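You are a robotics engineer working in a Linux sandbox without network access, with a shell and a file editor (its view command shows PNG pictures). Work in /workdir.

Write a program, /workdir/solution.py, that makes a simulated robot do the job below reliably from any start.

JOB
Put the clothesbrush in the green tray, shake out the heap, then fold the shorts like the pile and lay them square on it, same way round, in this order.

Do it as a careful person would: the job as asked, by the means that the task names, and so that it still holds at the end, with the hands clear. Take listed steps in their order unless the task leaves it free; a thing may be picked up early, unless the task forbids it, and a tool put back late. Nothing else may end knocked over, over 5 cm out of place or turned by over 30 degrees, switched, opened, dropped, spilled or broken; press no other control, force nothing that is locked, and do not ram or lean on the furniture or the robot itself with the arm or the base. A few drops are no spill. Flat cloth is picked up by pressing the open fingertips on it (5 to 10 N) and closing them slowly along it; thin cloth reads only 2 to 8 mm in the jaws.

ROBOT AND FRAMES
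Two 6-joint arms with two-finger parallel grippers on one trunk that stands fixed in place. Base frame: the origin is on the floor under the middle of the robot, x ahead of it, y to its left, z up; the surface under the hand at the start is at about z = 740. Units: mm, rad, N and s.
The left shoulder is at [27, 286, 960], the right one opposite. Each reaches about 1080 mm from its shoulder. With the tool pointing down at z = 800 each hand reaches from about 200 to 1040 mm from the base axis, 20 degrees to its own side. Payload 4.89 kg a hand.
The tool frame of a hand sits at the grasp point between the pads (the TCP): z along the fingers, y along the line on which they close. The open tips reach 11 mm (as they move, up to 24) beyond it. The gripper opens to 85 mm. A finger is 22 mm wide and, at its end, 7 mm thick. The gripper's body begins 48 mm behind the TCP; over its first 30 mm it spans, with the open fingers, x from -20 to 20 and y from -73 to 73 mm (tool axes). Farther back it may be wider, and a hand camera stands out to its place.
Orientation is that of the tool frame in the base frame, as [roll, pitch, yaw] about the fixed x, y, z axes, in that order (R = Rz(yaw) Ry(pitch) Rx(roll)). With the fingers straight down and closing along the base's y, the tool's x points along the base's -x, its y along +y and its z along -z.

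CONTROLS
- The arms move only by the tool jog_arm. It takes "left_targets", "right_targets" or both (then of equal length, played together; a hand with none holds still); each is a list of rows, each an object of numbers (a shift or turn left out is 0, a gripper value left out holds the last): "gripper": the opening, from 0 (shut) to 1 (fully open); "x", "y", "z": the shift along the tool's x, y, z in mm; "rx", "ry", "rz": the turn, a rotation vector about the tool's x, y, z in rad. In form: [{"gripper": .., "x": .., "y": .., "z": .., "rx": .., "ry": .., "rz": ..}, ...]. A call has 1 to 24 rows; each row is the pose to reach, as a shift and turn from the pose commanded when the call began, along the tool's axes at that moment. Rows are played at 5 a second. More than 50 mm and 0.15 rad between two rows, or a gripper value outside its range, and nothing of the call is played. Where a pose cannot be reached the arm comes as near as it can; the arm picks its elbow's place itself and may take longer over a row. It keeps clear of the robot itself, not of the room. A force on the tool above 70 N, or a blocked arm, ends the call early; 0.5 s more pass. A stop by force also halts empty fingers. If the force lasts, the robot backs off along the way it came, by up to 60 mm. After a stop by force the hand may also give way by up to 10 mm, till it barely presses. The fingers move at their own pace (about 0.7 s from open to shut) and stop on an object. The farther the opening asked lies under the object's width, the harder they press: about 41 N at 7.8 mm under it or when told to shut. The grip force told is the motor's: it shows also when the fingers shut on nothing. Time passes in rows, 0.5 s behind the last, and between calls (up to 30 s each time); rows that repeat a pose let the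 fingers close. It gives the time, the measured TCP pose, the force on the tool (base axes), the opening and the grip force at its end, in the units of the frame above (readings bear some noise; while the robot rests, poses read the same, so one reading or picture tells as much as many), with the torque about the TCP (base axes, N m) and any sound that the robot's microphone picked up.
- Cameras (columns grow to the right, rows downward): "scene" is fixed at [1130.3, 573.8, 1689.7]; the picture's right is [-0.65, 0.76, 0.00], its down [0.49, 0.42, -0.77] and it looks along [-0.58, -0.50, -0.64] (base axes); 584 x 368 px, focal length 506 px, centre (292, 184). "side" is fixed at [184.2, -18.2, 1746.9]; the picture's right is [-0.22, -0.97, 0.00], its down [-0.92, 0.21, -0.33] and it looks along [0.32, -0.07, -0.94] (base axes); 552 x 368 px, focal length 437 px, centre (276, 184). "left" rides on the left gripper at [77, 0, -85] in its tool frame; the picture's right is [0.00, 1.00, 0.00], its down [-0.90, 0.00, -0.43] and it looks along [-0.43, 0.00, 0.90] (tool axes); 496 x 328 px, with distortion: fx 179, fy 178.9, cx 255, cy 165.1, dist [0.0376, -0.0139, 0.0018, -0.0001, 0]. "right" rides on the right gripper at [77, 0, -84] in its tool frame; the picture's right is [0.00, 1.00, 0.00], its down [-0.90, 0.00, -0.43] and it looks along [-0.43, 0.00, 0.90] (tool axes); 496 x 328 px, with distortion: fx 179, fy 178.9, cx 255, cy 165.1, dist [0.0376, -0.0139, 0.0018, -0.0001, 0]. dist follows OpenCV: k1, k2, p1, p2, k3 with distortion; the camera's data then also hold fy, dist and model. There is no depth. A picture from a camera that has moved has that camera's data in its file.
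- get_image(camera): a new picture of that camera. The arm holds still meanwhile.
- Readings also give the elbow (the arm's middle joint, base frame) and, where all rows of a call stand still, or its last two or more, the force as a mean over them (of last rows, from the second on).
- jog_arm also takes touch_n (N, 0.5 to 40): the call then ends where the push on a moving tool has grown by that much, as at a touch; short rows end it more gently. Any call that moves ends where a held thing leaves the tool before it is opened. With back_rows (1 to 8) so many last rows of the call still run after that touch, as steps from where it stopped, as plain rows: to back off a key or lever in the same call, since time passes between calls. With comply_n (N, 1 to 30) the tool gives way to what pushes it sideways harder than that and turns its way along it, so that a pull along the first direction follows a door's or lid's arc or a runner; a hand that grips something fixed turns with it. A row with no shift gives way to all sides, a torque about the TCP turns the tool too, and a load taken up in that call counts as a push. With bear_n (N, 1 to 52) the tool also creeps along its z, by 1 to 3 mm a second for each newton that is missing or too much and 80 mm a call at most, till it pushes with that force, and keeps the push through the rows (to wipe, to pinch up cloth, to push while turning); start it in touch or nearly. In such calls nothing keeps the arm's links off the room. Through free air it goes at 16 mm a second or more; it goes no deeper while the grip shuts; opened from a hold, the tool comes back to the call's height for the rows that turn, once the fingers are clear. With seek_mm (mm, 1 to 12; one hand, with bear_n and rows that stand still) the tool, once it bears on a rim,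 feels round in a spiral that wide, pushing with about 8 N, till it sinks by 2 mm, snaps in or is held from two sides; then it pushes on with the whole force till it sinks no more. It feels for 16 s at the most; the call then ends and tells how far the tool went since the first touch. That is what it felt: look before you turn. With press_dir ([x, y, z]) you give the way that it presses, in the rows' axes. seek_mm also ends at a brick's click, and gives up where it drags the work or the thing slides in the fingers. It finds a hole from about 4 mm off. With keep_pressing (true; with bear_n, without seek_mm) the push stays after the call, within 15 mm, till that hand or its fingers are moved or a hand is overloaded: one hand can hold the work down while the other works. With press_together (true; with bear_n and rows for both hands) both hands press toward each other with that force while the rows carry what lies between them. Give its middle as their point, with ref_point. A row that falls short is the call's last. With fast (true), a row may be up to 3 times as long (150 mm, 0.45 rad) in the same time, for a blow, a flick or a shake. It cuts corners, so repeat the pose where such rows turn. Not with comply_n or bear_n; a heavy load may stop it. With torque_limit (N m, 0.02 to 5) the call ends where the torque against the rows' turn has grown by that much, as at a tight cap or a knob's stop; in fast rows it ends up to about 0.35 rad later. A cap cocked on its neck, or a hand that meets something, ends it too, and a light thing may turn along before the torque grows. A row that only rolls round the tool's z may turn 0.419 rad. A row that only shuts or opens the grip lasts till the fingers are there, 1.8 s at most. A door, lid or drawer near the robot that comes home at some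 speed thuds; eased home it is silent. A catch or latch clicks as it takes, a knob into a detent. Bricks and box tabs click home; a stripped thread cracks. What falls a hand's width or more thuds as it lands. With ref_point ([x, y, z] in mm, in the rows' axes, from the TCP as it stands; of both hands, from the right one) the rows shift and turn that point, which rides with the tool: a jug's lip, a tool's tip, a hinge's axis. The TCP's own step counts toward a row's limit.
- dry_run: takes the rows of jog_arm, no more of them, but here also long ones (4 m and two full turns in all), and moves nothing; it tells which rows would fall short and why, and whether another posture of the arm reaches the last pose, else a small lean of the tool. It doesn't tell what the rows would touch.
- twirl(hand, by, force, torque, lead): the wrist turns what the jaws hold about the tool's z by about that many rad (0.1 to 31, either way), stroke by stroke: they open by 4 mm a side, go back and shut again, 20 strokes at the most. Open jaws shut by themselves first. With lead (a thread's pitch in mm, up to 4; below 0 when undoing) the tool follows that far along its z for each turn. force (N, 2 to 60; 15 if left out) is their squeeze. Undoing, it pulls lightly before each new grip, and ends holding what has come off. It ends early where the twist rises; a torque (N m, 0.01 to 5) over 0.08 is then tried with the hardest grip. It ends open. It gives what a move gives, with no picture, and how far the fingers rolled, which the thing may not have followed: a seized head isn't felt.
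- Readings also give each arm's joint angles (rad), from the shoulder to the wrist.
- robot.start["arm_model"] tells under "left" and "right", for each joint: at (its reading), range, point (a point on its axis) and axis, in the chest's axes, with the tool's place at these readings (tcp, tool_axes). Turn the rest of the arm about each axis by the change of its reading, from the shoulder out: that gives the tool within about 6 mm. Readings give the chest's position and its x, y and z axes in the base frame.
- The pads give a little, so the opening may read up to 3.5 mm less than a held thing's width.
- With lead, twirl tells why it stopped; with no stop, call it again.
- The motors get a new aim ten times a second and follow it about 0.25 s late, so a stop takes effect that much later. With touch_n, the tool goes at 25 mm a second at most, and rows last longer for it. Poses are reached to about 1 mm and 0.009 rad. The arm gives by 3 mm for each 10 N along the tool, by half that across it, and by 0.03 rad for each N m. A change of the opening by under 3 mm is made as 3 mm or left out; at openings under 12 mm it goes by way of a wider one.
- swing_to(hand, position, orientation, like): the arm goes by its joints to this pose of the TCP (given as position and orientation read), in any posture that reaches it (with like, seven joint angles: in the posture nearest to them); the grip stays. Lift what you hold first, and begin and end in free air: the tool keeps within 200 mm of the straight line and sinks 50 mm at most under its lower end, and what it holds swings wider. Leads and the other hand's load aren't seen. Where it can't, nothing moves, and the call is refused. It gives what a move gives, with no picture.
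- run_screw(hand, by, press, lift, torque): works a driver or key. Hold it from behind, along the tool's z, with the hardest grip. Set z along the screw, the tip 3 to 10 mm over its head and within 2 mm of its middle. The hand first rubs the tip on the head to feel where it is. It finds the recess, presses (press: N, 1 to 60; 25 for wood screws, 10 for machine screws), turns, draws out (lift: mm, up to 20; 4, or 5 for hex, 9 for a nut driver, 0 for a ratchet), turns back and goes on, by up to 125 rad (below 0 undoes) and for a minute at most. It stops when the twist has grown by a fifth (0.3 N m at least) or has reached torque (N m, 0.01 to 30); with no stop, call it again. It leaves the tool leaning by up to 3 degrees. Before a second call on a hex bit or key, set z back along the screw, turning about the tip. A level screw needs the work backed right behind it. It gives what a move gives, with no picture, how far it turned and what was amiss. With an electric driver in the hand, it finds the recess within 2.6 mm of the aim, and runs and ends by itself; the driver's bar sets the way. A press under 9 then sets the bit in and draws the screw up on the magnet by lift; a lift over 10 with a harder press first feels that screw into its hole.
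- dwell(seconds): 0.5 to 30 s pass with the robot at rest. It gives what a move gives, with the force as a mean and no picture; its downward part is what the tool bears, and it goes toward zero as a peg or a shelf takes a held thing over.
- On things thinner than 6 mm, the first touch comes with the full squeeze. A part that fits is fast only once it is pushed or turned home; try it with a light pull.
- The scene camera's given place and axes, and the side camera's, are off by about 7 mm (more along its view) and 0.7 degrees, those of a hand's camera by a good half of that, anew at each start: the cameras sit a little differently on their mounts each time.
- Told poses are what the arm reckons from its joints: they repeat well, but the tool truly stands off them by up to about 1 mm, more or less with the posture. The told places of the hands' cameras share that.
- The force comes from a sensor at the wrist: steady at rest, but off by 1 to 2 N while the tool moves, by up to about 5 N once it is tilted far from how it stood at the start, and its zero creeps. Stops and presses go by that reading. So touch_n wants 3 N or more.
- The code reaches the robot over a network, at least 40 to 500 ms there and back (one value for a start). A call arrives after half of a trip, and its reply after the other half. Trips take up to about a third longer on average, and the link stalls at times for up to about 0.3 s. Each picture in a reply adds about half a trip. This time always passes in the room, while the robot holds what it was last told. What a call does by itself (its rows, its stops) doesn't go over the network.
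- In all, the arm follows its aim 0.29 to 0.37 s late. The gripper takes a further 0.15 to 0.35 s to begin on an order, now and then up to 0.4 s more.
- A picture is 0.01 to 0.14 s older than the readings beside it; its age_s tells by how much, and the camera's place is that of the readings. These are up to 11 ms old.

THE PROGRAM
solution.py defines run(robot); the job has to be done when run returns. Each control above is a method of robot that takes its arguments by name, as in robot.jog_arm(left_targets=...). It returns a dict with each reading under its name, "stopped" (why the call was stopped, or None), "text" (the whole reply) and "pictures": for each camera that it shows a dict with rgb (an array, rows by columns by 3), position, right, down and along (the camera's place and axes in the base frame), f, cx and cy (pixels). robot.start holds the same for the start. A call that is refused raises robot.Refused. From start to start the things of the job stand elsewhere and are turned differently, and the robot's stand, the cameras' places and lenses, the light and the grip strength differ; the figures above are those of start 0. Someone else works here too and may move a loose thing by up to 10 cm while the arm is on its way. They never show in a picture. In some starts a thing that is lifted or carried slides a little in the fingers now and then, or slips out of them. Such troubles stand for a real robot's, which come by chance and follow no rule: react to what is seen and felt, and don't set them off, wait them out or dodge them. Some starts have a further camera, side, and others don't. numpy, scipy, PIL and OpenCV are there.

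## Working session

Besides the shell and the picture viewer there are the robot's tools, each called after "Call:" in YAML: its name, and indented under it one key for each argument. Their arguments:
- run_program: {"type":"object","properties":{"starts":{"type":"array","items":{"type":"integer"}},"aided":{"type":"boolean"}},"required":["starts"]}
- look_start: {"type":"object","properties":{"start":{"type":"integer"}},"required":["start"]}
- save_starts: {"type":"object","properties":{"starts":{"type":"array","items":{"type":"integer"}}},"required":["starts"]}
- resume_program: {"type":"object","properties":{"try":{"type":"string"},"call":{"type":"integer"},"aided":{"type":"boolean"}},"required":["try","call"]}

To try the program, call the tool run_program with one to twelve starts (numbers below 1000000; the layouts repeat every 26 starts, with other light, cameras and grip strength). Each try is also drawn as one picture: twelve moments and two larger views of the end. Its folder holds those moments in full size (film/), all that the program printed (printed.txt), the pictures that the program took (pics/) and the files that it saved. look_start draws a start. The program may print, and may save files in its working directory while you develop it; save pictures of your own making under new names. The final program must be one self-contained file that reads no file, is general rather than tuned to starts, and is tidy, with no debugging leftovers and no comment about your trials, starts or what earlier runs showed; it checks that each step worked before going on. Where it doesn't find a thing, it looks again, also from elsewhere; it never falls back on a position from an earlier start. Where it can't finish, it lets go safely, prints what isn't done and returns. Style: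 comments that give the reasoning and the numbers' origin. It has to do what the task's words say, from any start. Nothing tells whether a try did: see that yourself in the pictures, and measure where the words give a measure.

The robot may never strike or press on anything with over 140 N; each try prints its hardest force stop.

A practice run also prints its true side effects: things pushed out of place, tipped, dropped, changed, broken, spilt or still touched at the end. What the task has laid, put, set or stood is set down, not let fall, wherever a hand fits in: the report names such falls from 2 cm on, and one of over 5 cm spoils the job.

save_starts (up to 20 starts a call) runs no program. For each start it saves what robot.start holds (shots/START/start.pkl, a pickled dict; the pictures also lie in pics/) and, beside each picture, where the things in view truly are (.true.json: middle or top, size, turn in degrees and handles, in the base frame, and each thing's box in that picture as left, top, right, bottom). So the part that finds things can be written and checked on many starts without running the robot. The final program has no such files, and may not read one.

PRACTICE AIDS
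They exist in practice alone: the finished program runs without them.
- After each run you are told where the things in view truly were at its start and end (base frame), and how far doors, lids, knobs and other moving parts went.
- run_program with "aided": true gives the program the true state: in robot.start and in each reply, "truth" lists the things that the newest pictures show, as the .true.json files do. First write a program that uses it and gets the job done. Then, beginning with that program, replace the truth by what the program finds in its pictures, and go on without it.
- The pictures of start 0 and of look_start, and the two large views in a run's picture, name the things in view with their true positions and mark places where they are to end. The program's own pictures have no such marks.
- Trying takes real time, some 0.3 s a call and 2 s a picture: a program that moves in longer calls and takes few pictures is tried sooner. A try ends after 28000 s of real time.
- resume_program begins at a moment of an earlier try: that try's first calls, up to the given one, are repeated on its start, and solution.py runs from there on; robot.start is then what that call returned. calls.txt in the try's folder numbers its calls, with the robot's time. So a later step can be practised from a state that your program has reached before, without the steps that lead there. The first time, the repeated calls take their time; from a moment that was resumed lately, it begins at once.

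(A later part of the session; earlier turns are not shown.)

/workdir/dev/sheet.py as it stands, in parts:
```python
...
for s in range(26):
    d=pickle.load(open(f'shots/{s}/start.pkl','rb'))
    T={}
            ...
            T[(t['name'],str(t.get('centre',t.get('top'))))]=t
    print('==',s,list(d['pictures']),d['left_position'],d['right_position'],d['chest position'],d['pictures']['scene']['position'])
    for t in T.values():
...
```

View /workdir/v/sheet0.png

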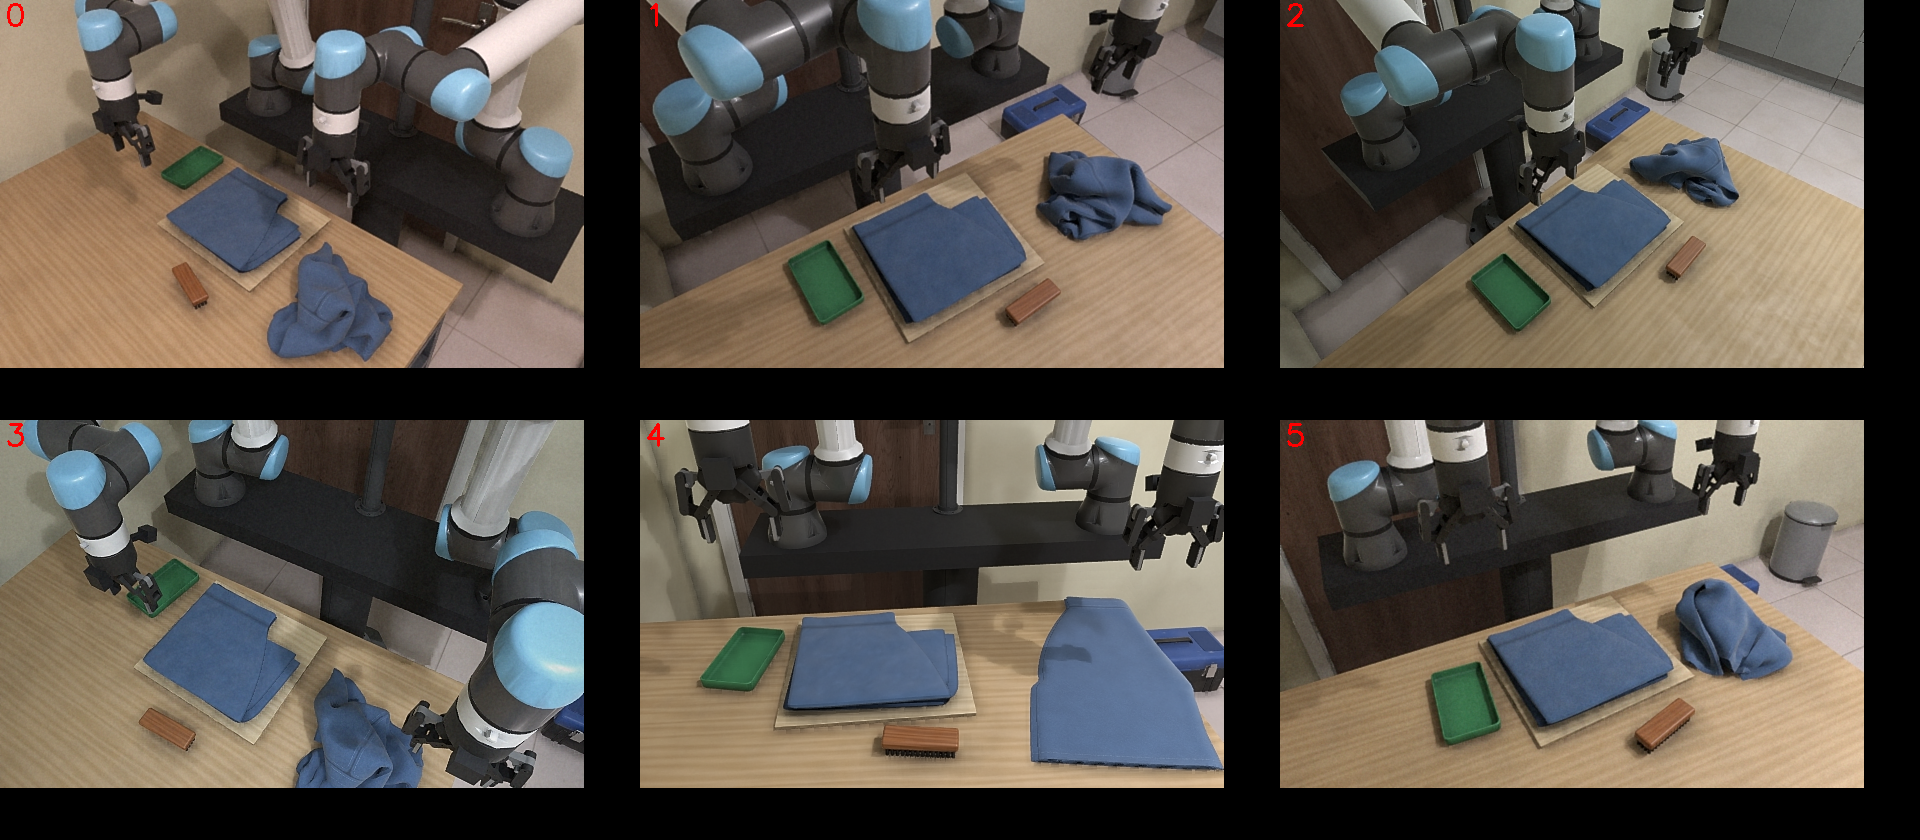

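View /workdir/v/sheet6.png

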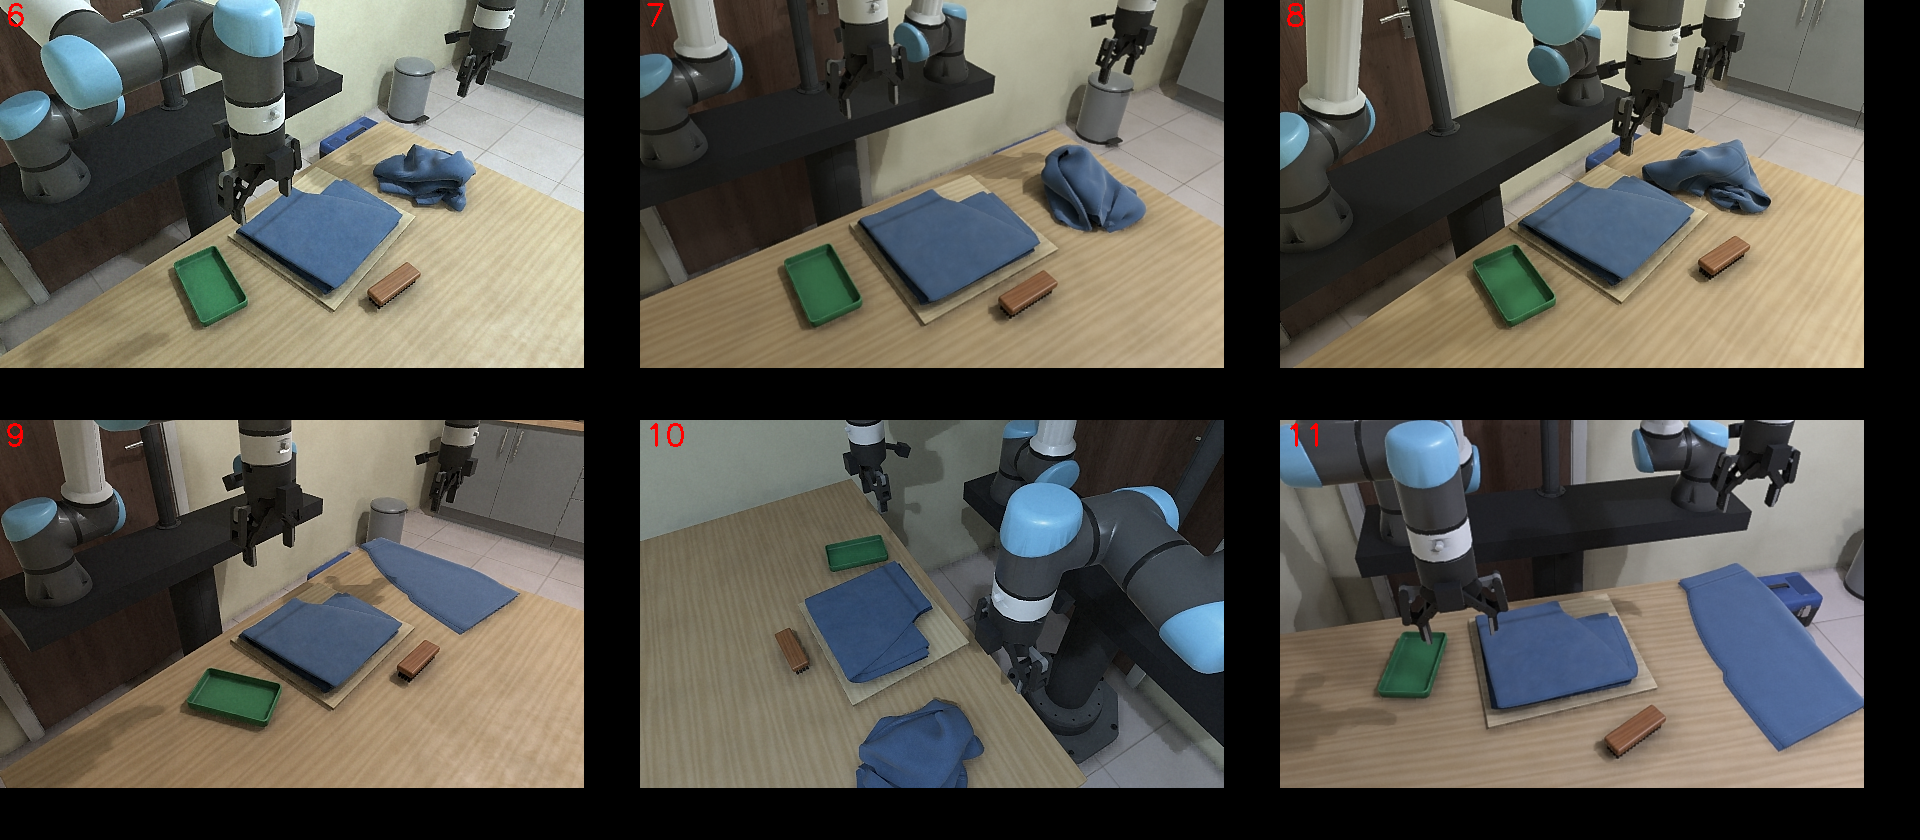

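```bash
cd /workdir; cat > dev/sheet2.py <<'E'
import pickle, json, glob, numpy as np, cv2, os
def ortho(p,z,x0,x1,y0,y1,s):
    xs=np.arange(x1,x0,-s); ys=np.arange(y1,y0,-s)
    X,Y=np.meshgrid(xs,ys,indexing='ij')
    P=np.stack([X,Y,np.full_like(X,z)],-1)-p['position']
    a=P@p['along']; u=P@p['right']/a; v=P@p['down']/a
    if 'dist' in p:
        k1,k2,p1,p2,k3=p['dist']; r=u*u+v*v; g=1+k1*r+k2*r*r+k3*r**3
        u,v=u*g+2*p1*u*v+p2*(r+2*u*u), v*g+p1*(r+2*v*v)+2*p2*u*v
    return cv2.remap(p['rgb'][:,:,::-1].copy(),(u*p['f']+p['cx']).astype('f4'),(v*p.get('fy',p['f'])+p['cy']).astype('f4'),cv2.INTER_CUBIC)
if __name__=='__main__':
    ims=[]
    for s in range(26):
        d=pickle.load(open(f'shots/{s}/start.pkl','rb'))
        a=d['pictures']['side']['rgb'][:,:,::-1]
        im=cv2.resize(a,(480,320),interpolation=cv2.INTER_AREA)
        cv2.putText(im,str(s),(5,25),0,1,(0,0,255),2)
        ims.append(im); print(s,a.shape,d['pictures']['side']['position'],d['pictures']['side']['f'],d['pictures']['left']['f'],d['pictures']['left']['rgb'].shape)
    cv2.imwrite('v/a.png',np.vstack([np.hstack(ims[k:k+4]) for k in (10,14,18,22)]))
    o=[]
    for s,c in((4,'scene'),(11,'scene'),(0,'left')):
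        d=pickle.load(open(f'shots/{s}/start.pkl','rb'))
        o.append(ortho(d['pictures'][c],760,250.,950,-450.,550,1.3))
    cv2.imwrite('v/b.png',np.hstack(o[:2]))
E
python3 dev/sheet2.py
```

```text
0 (368, 552, 3) [ 184.2  -18.2 1746.9] 437.3 179.0 (328, 496, 3)
1 (368, 552, 3) [ 157.6  145.8 1732.5] 408.3 179.0 (328, 496, 3)
2 (368, 552, 3) [ 632.8 -261.5 2151.9] 449.3 179.0 (328, 496, 3)
3 (368, 552, 3) [ 179.9 -133.9 1771.5] 399.1 179.0 (328, 496, 3)
4 (368, 552, 3) [ 2.0960e+02 -1.0000e-01  1.7367e+03] 409.3 179.0 (328, 496, 3)
5 (368, 552, 3) [ 934.9  -16.2 2082.2] 505.5 179.0 (328, 496, 3)
6 (368, 552, 3) [ 293.6   64.2 1771.1] 438.4 179.0 (328, 496, 3)
7 (368, 552, 3) [ 835.5  119.8 1801.6] 505.5 179.0 (328, 496, 3)
8 (368, 552, 3) [ 245.4   34.3 1770.9] 417.8 179.0 (328, 496, 3)
9 (368, 552, 3) [ 570.1   -2.8 1803.1] 275.8 179.0 (328, 496, 3)
10 (368, 552, 3) [ 872.4 -184.2 1768. ] 427.4 179.0 (328, 496, 3)
11 (368, 552, 3) [ 475.2  -47.6 1814.7] 444.2 179.0 (328, 496, 3)
12 (368, 552, 3) [ 481.5   -6.1 1791.3] 261.4 179.0 (328, 496, 3)
13 (368, 552, 3) [ 236.1  -99.2 1727.6] 405.6 179.0 (328, 496, 3)
14 (368, 552, 3) [ 287.8  -87.6 1802.1] 343.0 179.0 (328, 496, 3)
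15 (368, 552, 3) [ 291.2  -95.1 1769.3] 360.0 179.0 (328, 496, 3)
16 (368, 552, 3) [ 606.9   20.2 1806.6] 356.8 179.0 (328, 496, 3)
17 (368, 552, 3) [ 706.7 -108.4 2153.3] 481.6 179.0 (328, 496, 3)
18 (368, 552, 3) [ 797.4  161.  1841.8] 441.9 179.0 (328, 496, 3)
19 (368, 552, 3) [ 237.8  163.9 1742.3] 326.8 179.0 (328, 496, 3)
20 (368, 552, 3) [ 864.7  -13.4 1800.1] 473.0 179.0 (328, 496, 3)
21 (368, 552, 3) [ 463.9 -166.5 2137.5] 476.8 179.0 (328, 496, 3)
22 (368, 552, 3) [  68.   -71.  2069.2] 505.5 179.0 (328, 496, 3)
23 (368, 552, 3) [ 797.3 -124.6 1794.5] 429.9 179.0 (328, 496, 3)
24 (368, 552, 3) [ 169.9   47.7 1747.9] 398.4 179.0 (328, 496, 3)
25 (368, 552, 3) [ 273.9  157.5 1751.3] 404.5 179.0 (328, 496, 3)
```

View /workdir/v/a.png

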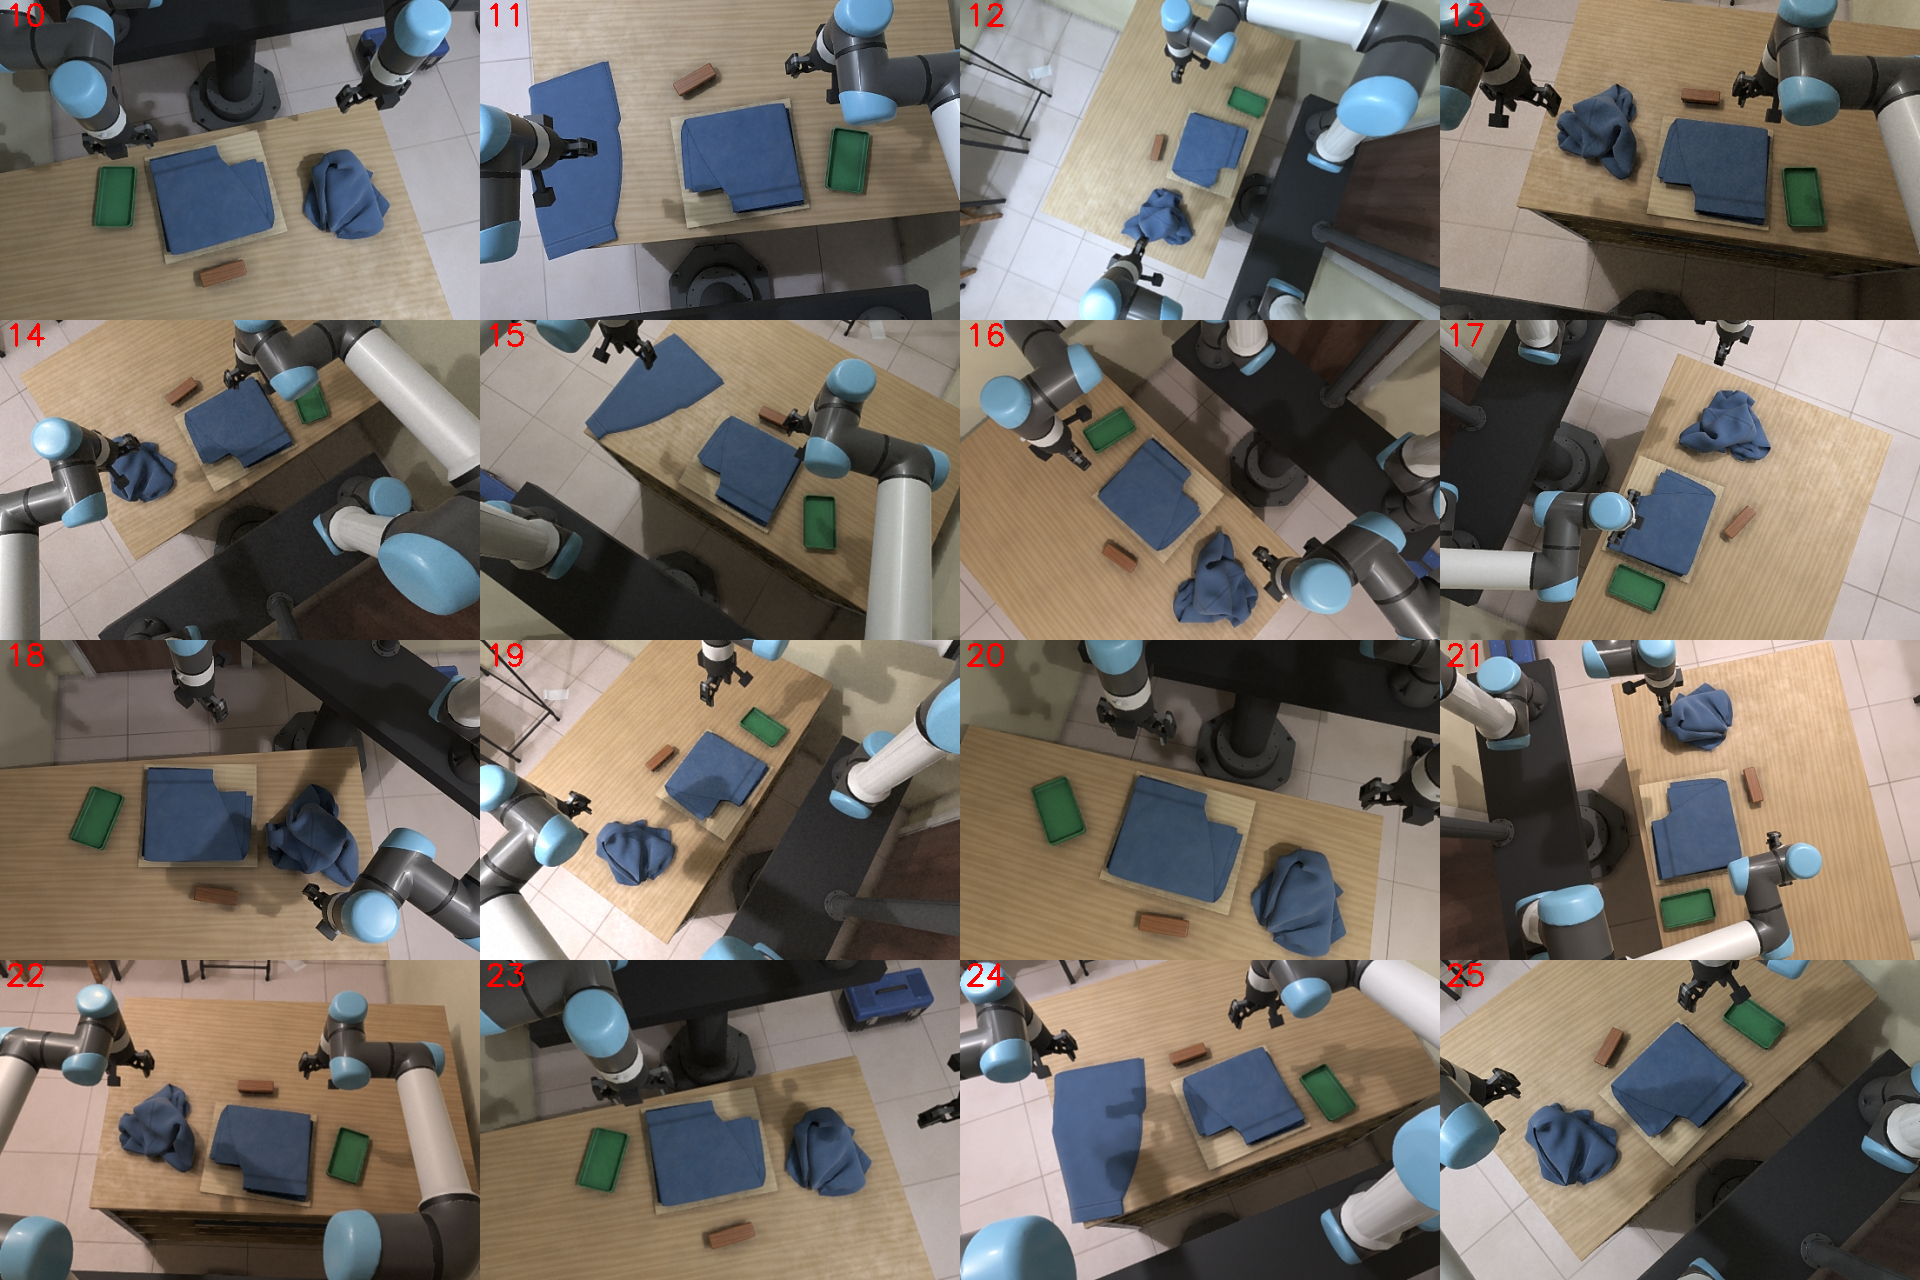

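View /workdir/v/b.png

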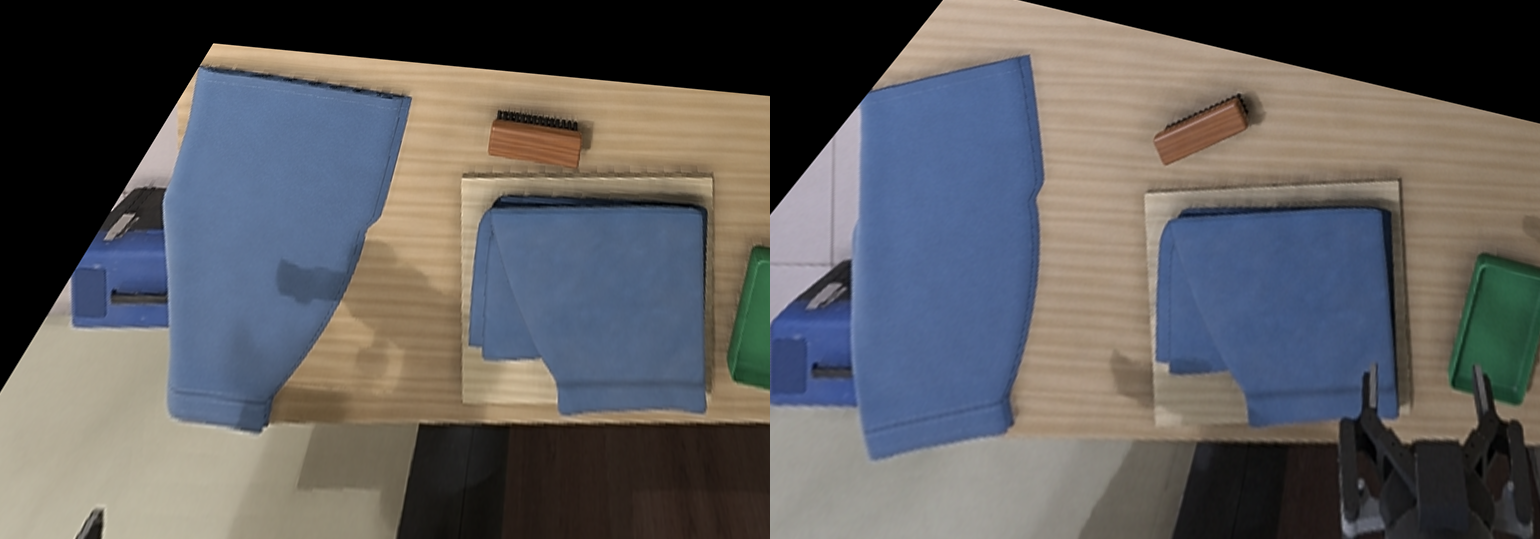

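```bash
cd /workdir; cat > dev/base.py <<'E'
import numpy as np, cv2, time
from scipy.spatial.transform import Rotation as Rot
HANDS=('left','right')
def unit(v):
    v=np.asarray(v,float); return v/np.linalg.norm(v)
def frame(z,y):
    z=unit(z); y=np.asarray(y,float); y=unit(y-z*(y@z)); return np.stack([np.cross(y,z),y,z],1)
def down(yaw=0.,pitch=0.):
    return Rot.from_euler('z',yaw).as_matrix()@Rot.from_euler('y',-pitch).as_matrix()@np.diag([-1.,1,-1])
class Arms:
    def __init__(s,robot):
        s.r=robot; s.last=robot.start; s.t0=time.time()
    def pos(s,h): return np.array(s.last[h+'_position'],float)
    def rot(s,h): return Rot.from_euler('xyz',s.last[h+'_orientation']).as_matrix()
    def gap(s,h): return s.last[h+'_finger_gap']
    def force(s,h): return np.array(s.last[h+'_contact_force'],float)
    def rows(s,h,poses):
        p0,R0=s.pos(h),s.rot(h); out=[]
        for q in poses:
            d=R0.T@(np.asarray(q[0],float)-p0); w=Rot.from_matrix(R0.T@q[1]).as_rotvec()
            r=dict(zip(('x','y','z','rx','ry','rz'),map(float,(*d,*w))))
            if len(q)>2 and q[2] is not None: r['gripper']=float(q[2])
            out.append(r)
        return out
    def play(s,paths,**kw):
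        n=max(len(p) for p in paths.values())
        for k in range(0,n,24):
            a={h+'_targets':s.rows(h,(list(p)+[p[-1]]*n)[k:min(n,k+24)]) for h,p in paths.items()}
            s.last=s.r.jog_arm(**a,**kw)
            if s.last['stopped']: print('stopped:',s.last['stopped']); return False
        return True
    def move(s,step=45.,turn=0.135,kw={},**goals):
        n=1; G={}
        for h,g in goals.items():
            p=s.pos(h) if g[0] is None else np.asarray(g[0],float); R=s.rot(h) if len(g)<2 or g[1] is None else g[1]
            w=Rot.from_matrix(s.rot(h).T@R).as_rotvec(); G[h]=(p,w,g[2] if len(g)>2 else None)
            n=max(n,int(np.ceil(np.linalg.norm(p-s.pos(h))/step)),int(np.ceil(np.linalg.norm(w)/turn)))
        return s.play({h:[(s.pos(h)+(p-s.pos(h))*k/n,s.rot(h)@Rot.from_rotvec(w*k/n).as_matrix(),g) for k in range(1,n+1)] for h,(p,w,g) in G.items()},**kw)
    def grip(s,hands,g,n=1):
        s.last=s.r.jog_arm(**{h+'_targets':[{'gripper':g}]*n for h in hands})
    def look(s,c):
        r=s.r.get_image(camera=c); return r['pictures'][c]
    def say(s,m=''):
        print(m,'t=%.1f wall=%.0f'%(s.last['t'],time.time()-s.t0),*[(h[0],s.last[h+'_position'],s.last[h+'_contact_force'],s.gap(h)) for h in HANDS])
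E
cat > dev/e1.py <<'E'
def run(robot):
    A=Arms(robot)
    A.move(left=([560,400,1200],down(0,-0.3)),right=([500,-135,1000],down(0,-0.44)))
    A.say('look'); print(A.last.keys(), A.last['pictures'].keys()); print(A.last['text'])
    r=robot.get_image(camera='right'); print(r.keys(), r['text'])
    A.move(right=([560,-300,1300],down(0,-0.2)),left=([570,200,1000],down()))
    A.look('right')
    A.move(left=([570,200,860],down()))
    A.say('above')
    A.move(left=([570,200,790],down()),kw=dict(touch_n=4))
    A.say('down');print(A.last['text'])
    A.grip(['left'],0,2)
    A.say('grip');print(A.last['text'])
    A.move(left=([600,200,1450],down()),right=([600,-350,1200],down()))
    A.say('lift');print(A.last['text'])
    A.look('scene');A.look('side')
    A.say('end')
E
cat dev/base.py dev/e1.py > solution.py
```

```text
(no output)
```

Call:
run_program:
  starts: [0]
  aided: true

```text
start 0: the program ran to its end; ended at 22 s after 10 calls; force stops 0; side effects: work shorts is still touched; picture: runs/003_start0/film.png
truly, at the start (base frame, mm): clothesbrush middle [715.0, -83.0, 757.0], turned 73.0 degrees; brush tray top [411.0, -414.0, 744.0], turned 93.0 degrees; blue work shorts middle [562.0, 197.0, 773.0], its own corners (two of the hem, then the upper outer ends) [[514.0, 176.0, 742.0], [627.0, 167.0, 741.0], [616.0, 162.0, 769.0], [571.0, 134.0, 742.0]], the middle of its top edge [655.0, 209.0, 788.0], 21% lying open; folded blue shorts middle [481.0, -135.0, 773.0], turned 90.0 degrees; folded blue shorts middle [490.0, -133.0, 757.0], turned 88.0 degrees; plywood board middle [478.0, -140.0, 744.0], turned 89.0 degrees; green tray middle [411.0, -414.0, 751.0], turned 93.0 degrees
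truly, at the end (base frame, mm): clothesbrush middle [715.0, -83.0, 757.0], turned 73.0 degrees; brush tray top [411.0, -414.0, 744.0], turned 93.0 degrees; blue work shorts middle [587.0, 202.0, 1203.0], its own corners (two of the hem, then the upper outer ends) [[511.0, 186.0, 977.0], [558.0, 172.0, 940.0], [645.0, 178.0, 1333.0], [664.0, 170.0, 1258.0]], the middle of its top edge [687.0, 190.0, 1379.0], 12% lying open
right_joint angles: [-0.028, 0.241, 0.0, 0.84, 0.88, 1.576, -0.024]
right_elbow: [162.0, -416.1, 1372.8]
left joints allow a turn about the tool's z of: [3.142, -2.793]
chest position: [0.1, -0.0, 960.2]
chest axes: [[1.0, 0.0, 0.0], [0.0, 1.0, 0.0], [0.0, 0.0, 1.0]]
grip t=16.3 wall=41 ('l', [570.0, 200.0, 791.8], [0.0, 0.0, 3.9], 7.2) ('r', [560.4, -301.0, 1300.2], [0.0, 0.6, 0.6], 85.1)
t: 16.3
left_position: [570.0, 200.0, 791.8]
left_orientation: [-3.139, 0.003, 3.14]
left_contact_force: [0.0, 0.0, 3.9]
left_mean force: [0.11, 0.31, 2.56]
left_moment: [0.09, -0.04, -0.05]
left_finger_gap: 7.2
left_gripper_force: 28.1
left_joint angles: [0.164, 0.469, 0.0, 1.995, 2.468, 1.569, 0.161]
left_elbow: [248.9, 382.0, 1339.0]
right_position: [560.4, -301.0, 1300.2]
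right_orientation: [-3.141, -0.201, 3.14]
right_contact_force: [0.0, 0.6, 0.6]
right_mean force: [-0.03, 0.93, 0.62]
right_moment: [-0.09, -0.01, 0.0]
right_finger_gap: 85.1
right_gripper_force: 0.0
right_joint angles: [-0.028, 0.241, 0.0, 0.84, 0.88, 1.576, -0.024]
right_elbow: [162.0, -416.1, 1372.8]
left joints allow a turn about the tool's z of: [3.142, -2.793]
chest position: [-0.0, -0.0, 960.2]
chest axes: [[1.0, 0.0, 0.0001], [0.0, 1.0, 0.0], [-0.0001, 0.0, 1.0]]
lift t=20.3 wall=60 ('l', [599.0, 200.3, 1389.7], [0.5, -0.3, -2.2], 7.2) ('r', [597.8, -346.1, 1205.9], [0.9, 0.3, 0.3], 85.1)
t: 20.3
left_position: [599.0, 200.3, 1389.7]
left_orientation: [-3.136, 0.002, -3.135]
left_contact_force: [0.5, -0.3, -2.2]
left_moment: [0.0, 0.07, 0.0]
left_finger_gap: 7.2
left_gripper_force: 27.5
left_joint angles: [0.154, 0.597, 0.0, 0.021, 0.62, 1.567, 0.159]
left_elbow: [295.0, 377.1, 1312.0]
left hand out of reach, approached as far as the arm can: row 14 (row 14: joint 3 at its end (1 is at the shoulder); short by 16.0 mm and 0.0 rad)
right_position: [597.8, -346.1, 1205.9]
right_orientation: [3.142, -0.018, 3.14]
right_contact_force: [0.9, 0.3, 0.3]
right_moment: [-0.05, 0.12, 0.01]
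right_finger_gap: 85.1
right_gripper_force: 0.0
right_joint angles: [-0.112, 0.103, 0.0, 1.297, 1.382, 1.573, -0.11]
right_elbow: [103.9, -418.1, 1382.9]
left joints allow a turn about the tool's z of: [3.142, -2.793]
right joints allow a turn about the tool's z of: [3.142, -2.793]
chest position: [0.2, -0.0, 960.2]
chest axes: [[1.0, 0.0, -0.0001], [0.0, 1.0, -0.0001], [0.0001, 0.0001, 1.0]]
end t=20.3 wall=65 ('l', [599.0, 200.3, 1389.7], [0.5, -0.3, -2.2], 7.2) ('r', [597.8, -346.1, 1205.9], [0.9, 0.3, 0.3], 85.1)
```

```bash
cd /workdir; ls -R runs/003_start0; cat runs/003_start0/calls.txt | cut -c1-200; head -12 runs/003_start0/printed.txt | cut -c1-700; grep -n "dict_keys" runs/003_start0/printed.txt | cut -c1-900
```

```text
runs/003_start0:
calls.txt
film
film.png
pics
printed.txt
solution.py

runs/003_start0/film:
00_0s.png
01_0s.png
02_7s.png
03_7s.png
04_13s.png
05_13s.png
06_20s.png
07_20s.png
08_21s.png
09_21s.png
10_22s.png
11_22s.png

runs/003_start0/pics:
000_left.json
000_left.png
000_right.json
000_right.png
000_scene.json
000_scene.png
000_side.json
000_side.png
002_right.json
002_right.png
005_right.json
005_right.png
012_scene.json
012_scene.png
013_side.json
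013_side.png
1 3.0 s jog_arm
2 3.4 s get_image
3 7.0 s jog_arm
4 7.4 s get_image
5 9.3 s jog_arm
6 13.0 s jog_arm
7 16.3 s jog_arm
8 20.3 s jog_arm
9 20.6 s get_image
10 21.2 s get_image
look t=3.0 wall=2 ('l', [560.4, 400.3, 1199.6], [-0.3, -0.3, -0.9], 85.1) ('r', [499.9, -134.7, 999.5], [0.2, 1.3, 0.9], 85.1)
dict_keys(['stopped', 'text', 't', 'left_position', 'left_orientation', 'left_contact_force', 'left_moment', 'left_finger_gap', 'left_gripper_force', 'left_joint angles', 'left_elbow', 'right_position', 'right_orientation', 'right_contact_force', 'right_moment', 'right_finger_gap', 'right_gripper_force', 'right_joint angles', 'right_elbow', "left joints allow a turn about the tool's z of", "right joints allow a turn about the tool's z of", 'chest position', 'chest axes', 'truth', 'pictures']) dict_keys([])
t: 3.0
left_position: [560.4, 400.3, 1199.6]
left_orientation: [-3.138, -0.3, -3.142]
left_contact_force: [-0.3, -0.3, -0.9]
left_moment: [0.07, -0.03, 0.0]
left_finger_gap: 85.1
left_gripper_force: 0.1
left_joint angles: [-0.204, 0.183, 0.0, 1.176, 1.065, 1.627, -0.195]
left_elbow: [137.0, 428.9, 1378.0]
right_position: [499.9, -134.7, 999.5]
2:dict_keys(['stopped', 'text', 't', 'left_position', 'left_orientation', 'left_contact_force', 'left_moment', 'left_finger_gap', 'left_gripper_force', 'left_joint angles', 'left_elbow', 'right_position', 'right_orientation', 'right_contact_force', 'right_moment', 'right_finger_gap', 'right_gripper_force', 'right_joint angles', 'right_elbow', "left joints allow a turn about the tool's z of", "right joints allow a turn about the tool's z of", 'chest position', 'chest axes', 'truth', 'pictures']) dict_keys([])
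24:dict_keys(['stopped', 'text', 'taken', 'truth', 'pictures']) taken
```

View /workdir/runs/003_start0/film.png

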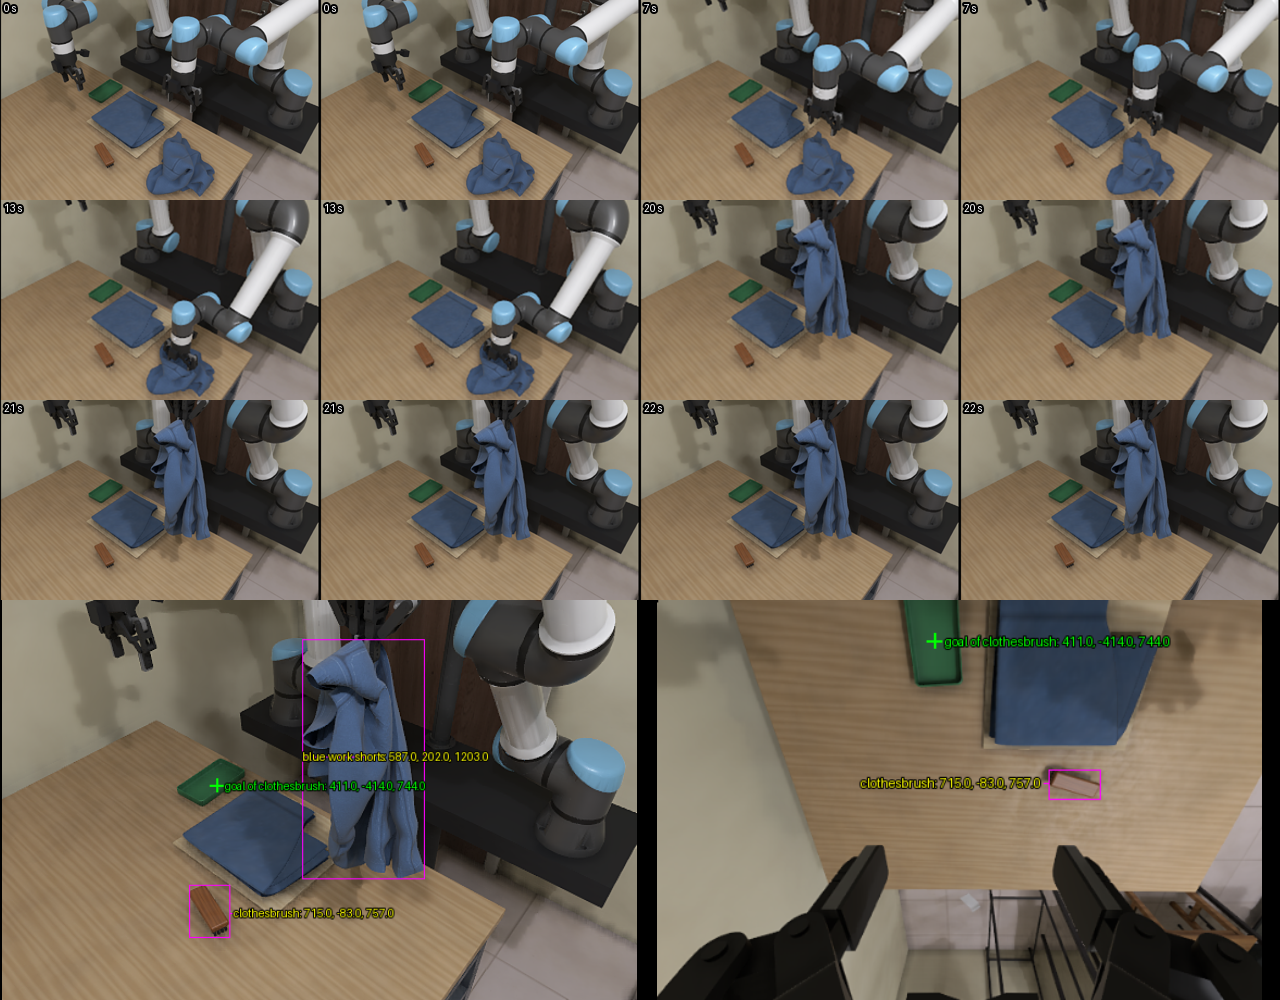

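```bash
cd /workdir; cat > dev/tools.py <<'E'
import json, numpy as np, cv2, glob, os
from sheet2 import ortho
def load(f):
    f=f[:-4] if f.endswith('.png') else f
    p={k:(np.array(v) if isinstance(v,list) else v) for k,v in json.load(open(f+'.json')).items()}
    p['rgb']=cv2.imread(f+'.png')[:,:,::-1].copy(); return p
def grid(im,x1,y1,s,step=100):
    im=im.copy()
    for x in range(int(x1//step*step),int(x1-im.shape[0]*s),-step):
        r=int((x1-x)/s); cv2.line(im,(0,r),(8,r),(0,255,255),1); cv2.putText(im,str(x),(10,r+4),0,.4,(0,255,255))
        for y in range(int(y1//step*step),int(y1-im.shape[1]*s),-step):
            cv2.circle(im,(int((y1-y)/s),r),1,(0,255,255),-1)
    for y in range(int(y1//step*step),int(y1-im.shape[1]*s),-step):
        c=int((y1-y)/s); cv2.putText(im,str(y),(c-12,12),0,.4,(0,255,255))
    return im
def og(p,z,x0,x1,y0,y1,s,step=100): return grid(ortho(p,z,float(x0),x1,float(y0),y1,s),x1,y1,s,step)
def sheet(ims,cols,out,h=None):
    ims=[cv2.imread(i) if isinstance(i,str) else i for i in ims]
    if h: ims=[cv2.resize(i,(int(i.shape[1]*h/i.shape[0]),h),interpolation=cv2.INTER_AREA if h<i.shape[0] else cv2.INTER_CUBIC) for i in ims]
    H=max(i.shape[0] for i in ims); W=max(i.shape[1] for i in ims); rows=-(-len(ims)//cols)
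    o=np.zeros((rows*H,cols*W,3),np.uint8)
    for k,i in enumerate(ims): o[k//cols*H:k//cols*H+i.shape[0],k%cols*W:k%cols*W+i.shape[1]]=i
    cv2.imwrite(out,o)
E
cd dev; python3 -c "
from tools import *
a=og(load('../runs/003_start0/pics/002_right'),781,280,700,-350,70,.6,50)
b=og(load('../runs/003_start0/pics/005_right'),740,250,1200,-1000,500,1.5)
sheet([a,b],2,'../v/a.png')
"
```

```text
(no output)
```

View /workdir/v/a.png

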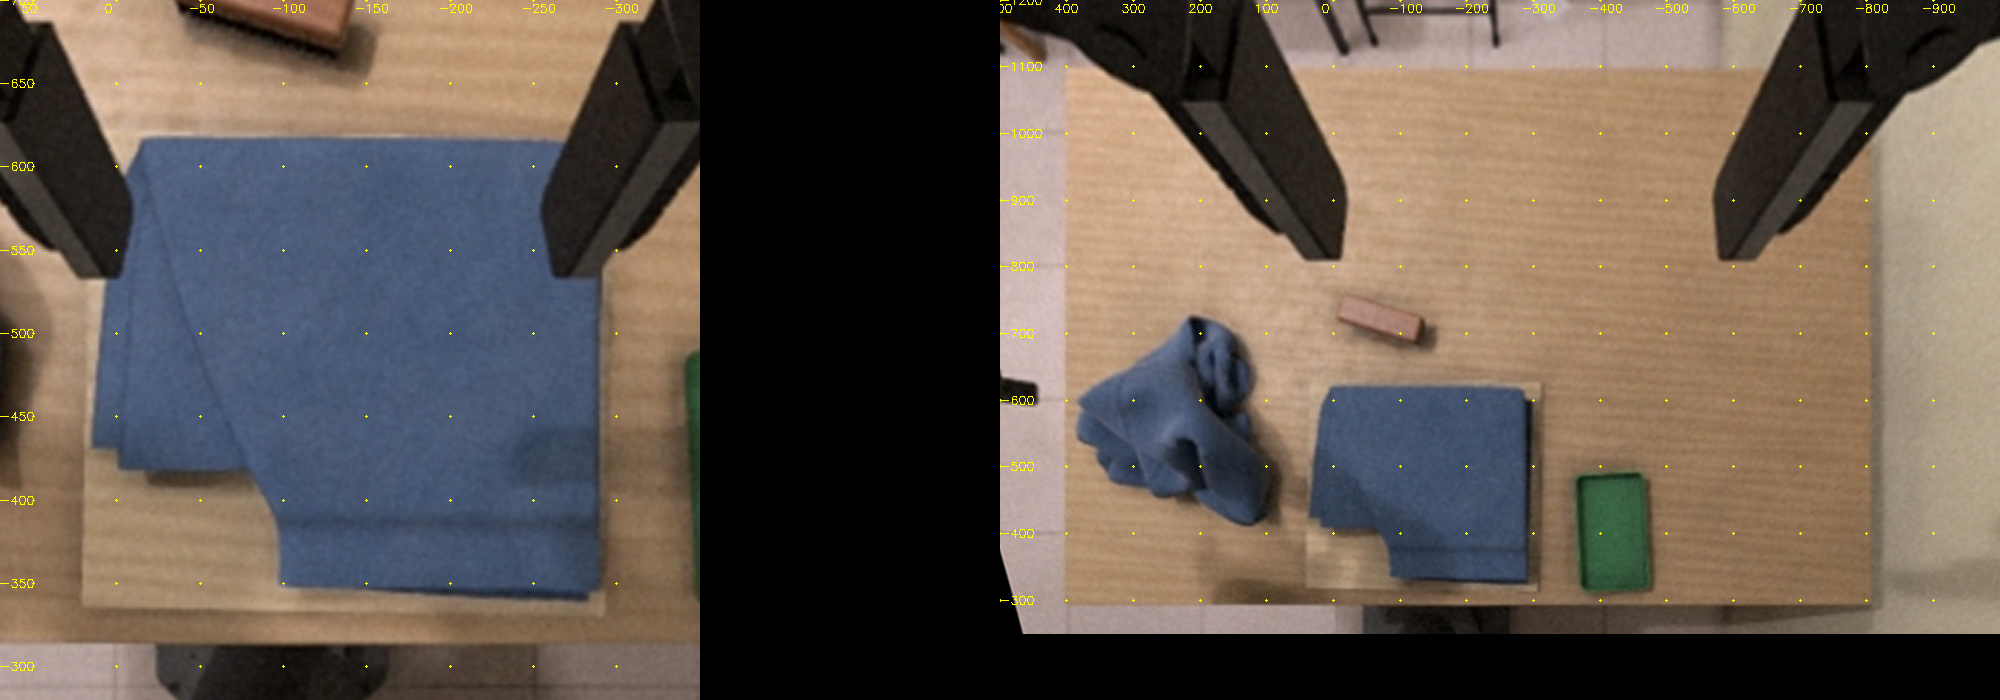

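```bash
cd /workdir; cat > dev/kin.py <<'E'
import numpy as np
from scipy.spatial.transform import Rotation as Rot
def spin(axis,a):
    x,y,z=axis; K=np.array([[0,-z,y],[z,0,-x],[-y,x,0]])
    return np.eye(3)+np.sin(a)*K+(1-np.cos(a))*K@K
class Chain:
    def __init__(s,start,h):
        m=start['arm_model'][h]; s.idx=[i for i,a in enumerate(m['axis']) if np.linalg.norm(a)>.5]
        C=np.array(start['chest axes']).T; o=np.array(start['chest position'])
        s.at=np.array(m['at'])[s.idx]; s.lim=np.array(m['range'])[s.idx]
        s.pt=np.array(m['point'])[s.idx]@C.T+o; ax=np.array(m['axis'])[s.idx]@C.T
        s.ax=ax/np.linalg.norm(ax,axis=1)[:,None]
        s.tcp=C@np.array(m['tcp'])+o; s.R=Rot.from_matrix(C@np.array(m['tool_axes']).T).as_matrix()
    def fk(s,q):
        R=np.eye(3); t=np.zeros(3); P=[];A=[]
        for k in range(6):
            P.append(R@s.pt[k]+t); A.append(R@s.ax[k])
            S=spin(s.ax[k],q[k]-s.at[k]); t=t+R@(s.pt[k]-S@s.pt[k]); R=R@S
        return R@s.tcp+t,R@s.R,np.array(P),np.array(A)
    def ik(s,p,R,q,it=30):
        q=np.array(q,float)
        for _ in range(it):
            t,M,P,A=s.fk(q); e=np.r_[(p-t)/300,Rot.from_matrix(R@M.T).as_rotvec()]
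            if np.abs(e).max()<5e-4: break
            J=np.vstack([np.cross(A,t-P).T/300,A.T])
            d=J.T@np.linalg.solve(J@J.T+2e-3*np.eye(6),e); d*=min(1,.4/np.abs(d).max())
            q=np.clip(q+d,s.lim[:,0],s.lim[:,1])
        return q,np.abs(e).max()
E
cd dev; python3 -c "
import pickle,json,numpy as np
from kin import *; from base import *
for s in (4,9,11,15,24,18):
    for t in json.load(open(f'../shots/{s}/pics/000_side.true.json'))['things']:
        if 'own_corners' in t: print(s,t['own_corners'],t['neck'],t['corners'])
d=pickle.load(open('../shots/0/start.pkl','rb'))
L=Chain(d,'left'); print(L.fk(L.at)[0]); 
# radial reach from the arm's base for tilts outward
for z in (745,900,1100,1300,1400,1500,1600,1700):
    o=[]
    for tilt in (0,20,35,50,70,90,110):
        q=L.at; ok=[]
        for r in range(500,1250,10):
            q,e=L.ik(np.array([60.+r,420,z]),down(0,np.radians(tilt)),q)
            if e<2e-3 and q[2]>.15: ok.append(r)
        o.append((ok[0],ok[-1]) if ok else None)
    print(z,o)
print(down(0,.5)[:,2])
"
```

```text
4 [[805.0, 23.0, 742.0], [808.0, 33.0, 748.0], [354.0, 226.0, 751.0], [353.0, 222.0, 744.0]] [386.0, 391.0, 691.0] [[850.0, 310.0, 742.0], [386.0, 391.0, 691.0], [353.0, 222.0, 744.0], [805.0, 23.0, 742.0]]
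9 [[892.0, 174.0, 742.0], [897.0, 188.0, 748.0], [450.0, 397.0, 752.0], [449.0, 393.0, 745.0]] [490.0, 537.0, 666.0] [[947.0, 462.0, 742.0], [490.0, 537.0, 666.0], [449.0, 393.0, 745.0], [892.0, 174.0, 742.0]]
11 [[866.0, 230.0, 742.0], [864.0, 240.0, 748.0], [371.0, 246.0, 751.0], [372.0, 242.0, 745.0]] [328.0, 436.0, 741.0] [[866.0, 230.0, 742.0], [802.0, 468.0, 722.0], [328.0, 436.0, 741.0], [372.0, 242.0, 745.0]]
15 [[827.0, 224.0, 742.0], [832.0, 233.0, 748.0], [404.0, 479.0, 752.0], [402.0, 475.0, 744.0]] [459.0, 590.0, 638.0] [[901.0, 503.0, 742.0], [459.0, 590.0, 638.0], [402.0, 475.0, 744.0], [827.0, 224.0, 742.0]]
24 [[745.0, 23.0, 742.0], [749.0, 34.0, 748.0], [298.0, 233.0, 751.0], [296.0, 228.0, 745.0]] [332.0, 390.0, 682.0] [[791.0, 308.0, 742.0], [332.0, 390.0, 682.0], [296.0, 228.0, 745.0], [745.0, 23.0, 742.0]]
18 [[550.0, 259.0, 742.0], [464.0, 185.0, 741.0], [468.0, 196.0, 769.0], [481.0, 248.0, 742.0]] [474.0, 136.0, 788.0] [[667.0, 174.0, 750.0], [551.0, 385.0, 773.0], [395.0, 132.0, 748.0], [585.0, 80.0, 745.0]]
[ 535.23338  166.79298 1063.3    ]
745 [(500, 920), (500, 1000), (500, 1040), (500, 1060), (540, 1050), (670, 1000), (760, 910)]
900 [(500, 900), (500, 990), (500, 1040), (500, 1070), (500, 1080), (610, 1050), (740, 980)]
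1100 [(500, 830), (500, 930), (500, 990), (500, 1040), (500, 1070), (500, 1060), (600, 1010)]
1300 [(500, 680), (500, 800), (500, 890), (500, 960), (500, 1010), (500, 1030), (500, 1000)]
1400 [(500, 560), (500, 700), (500, 800), (500, 890), (500, 960), (500, 990), (500, 970)]
1500 [None, (500, 550), (500, 680), (500, 790), (500, 890), (500, 940), (500, 930)]
1600 [None, None, None, (500, 650), (500, 790), (500, 860), (500, 870)]
1700 [None, None, None, None, (500, 640), (500, 760), (500, 790)]
[ 0.47942554  0.         -0.87758256]
```

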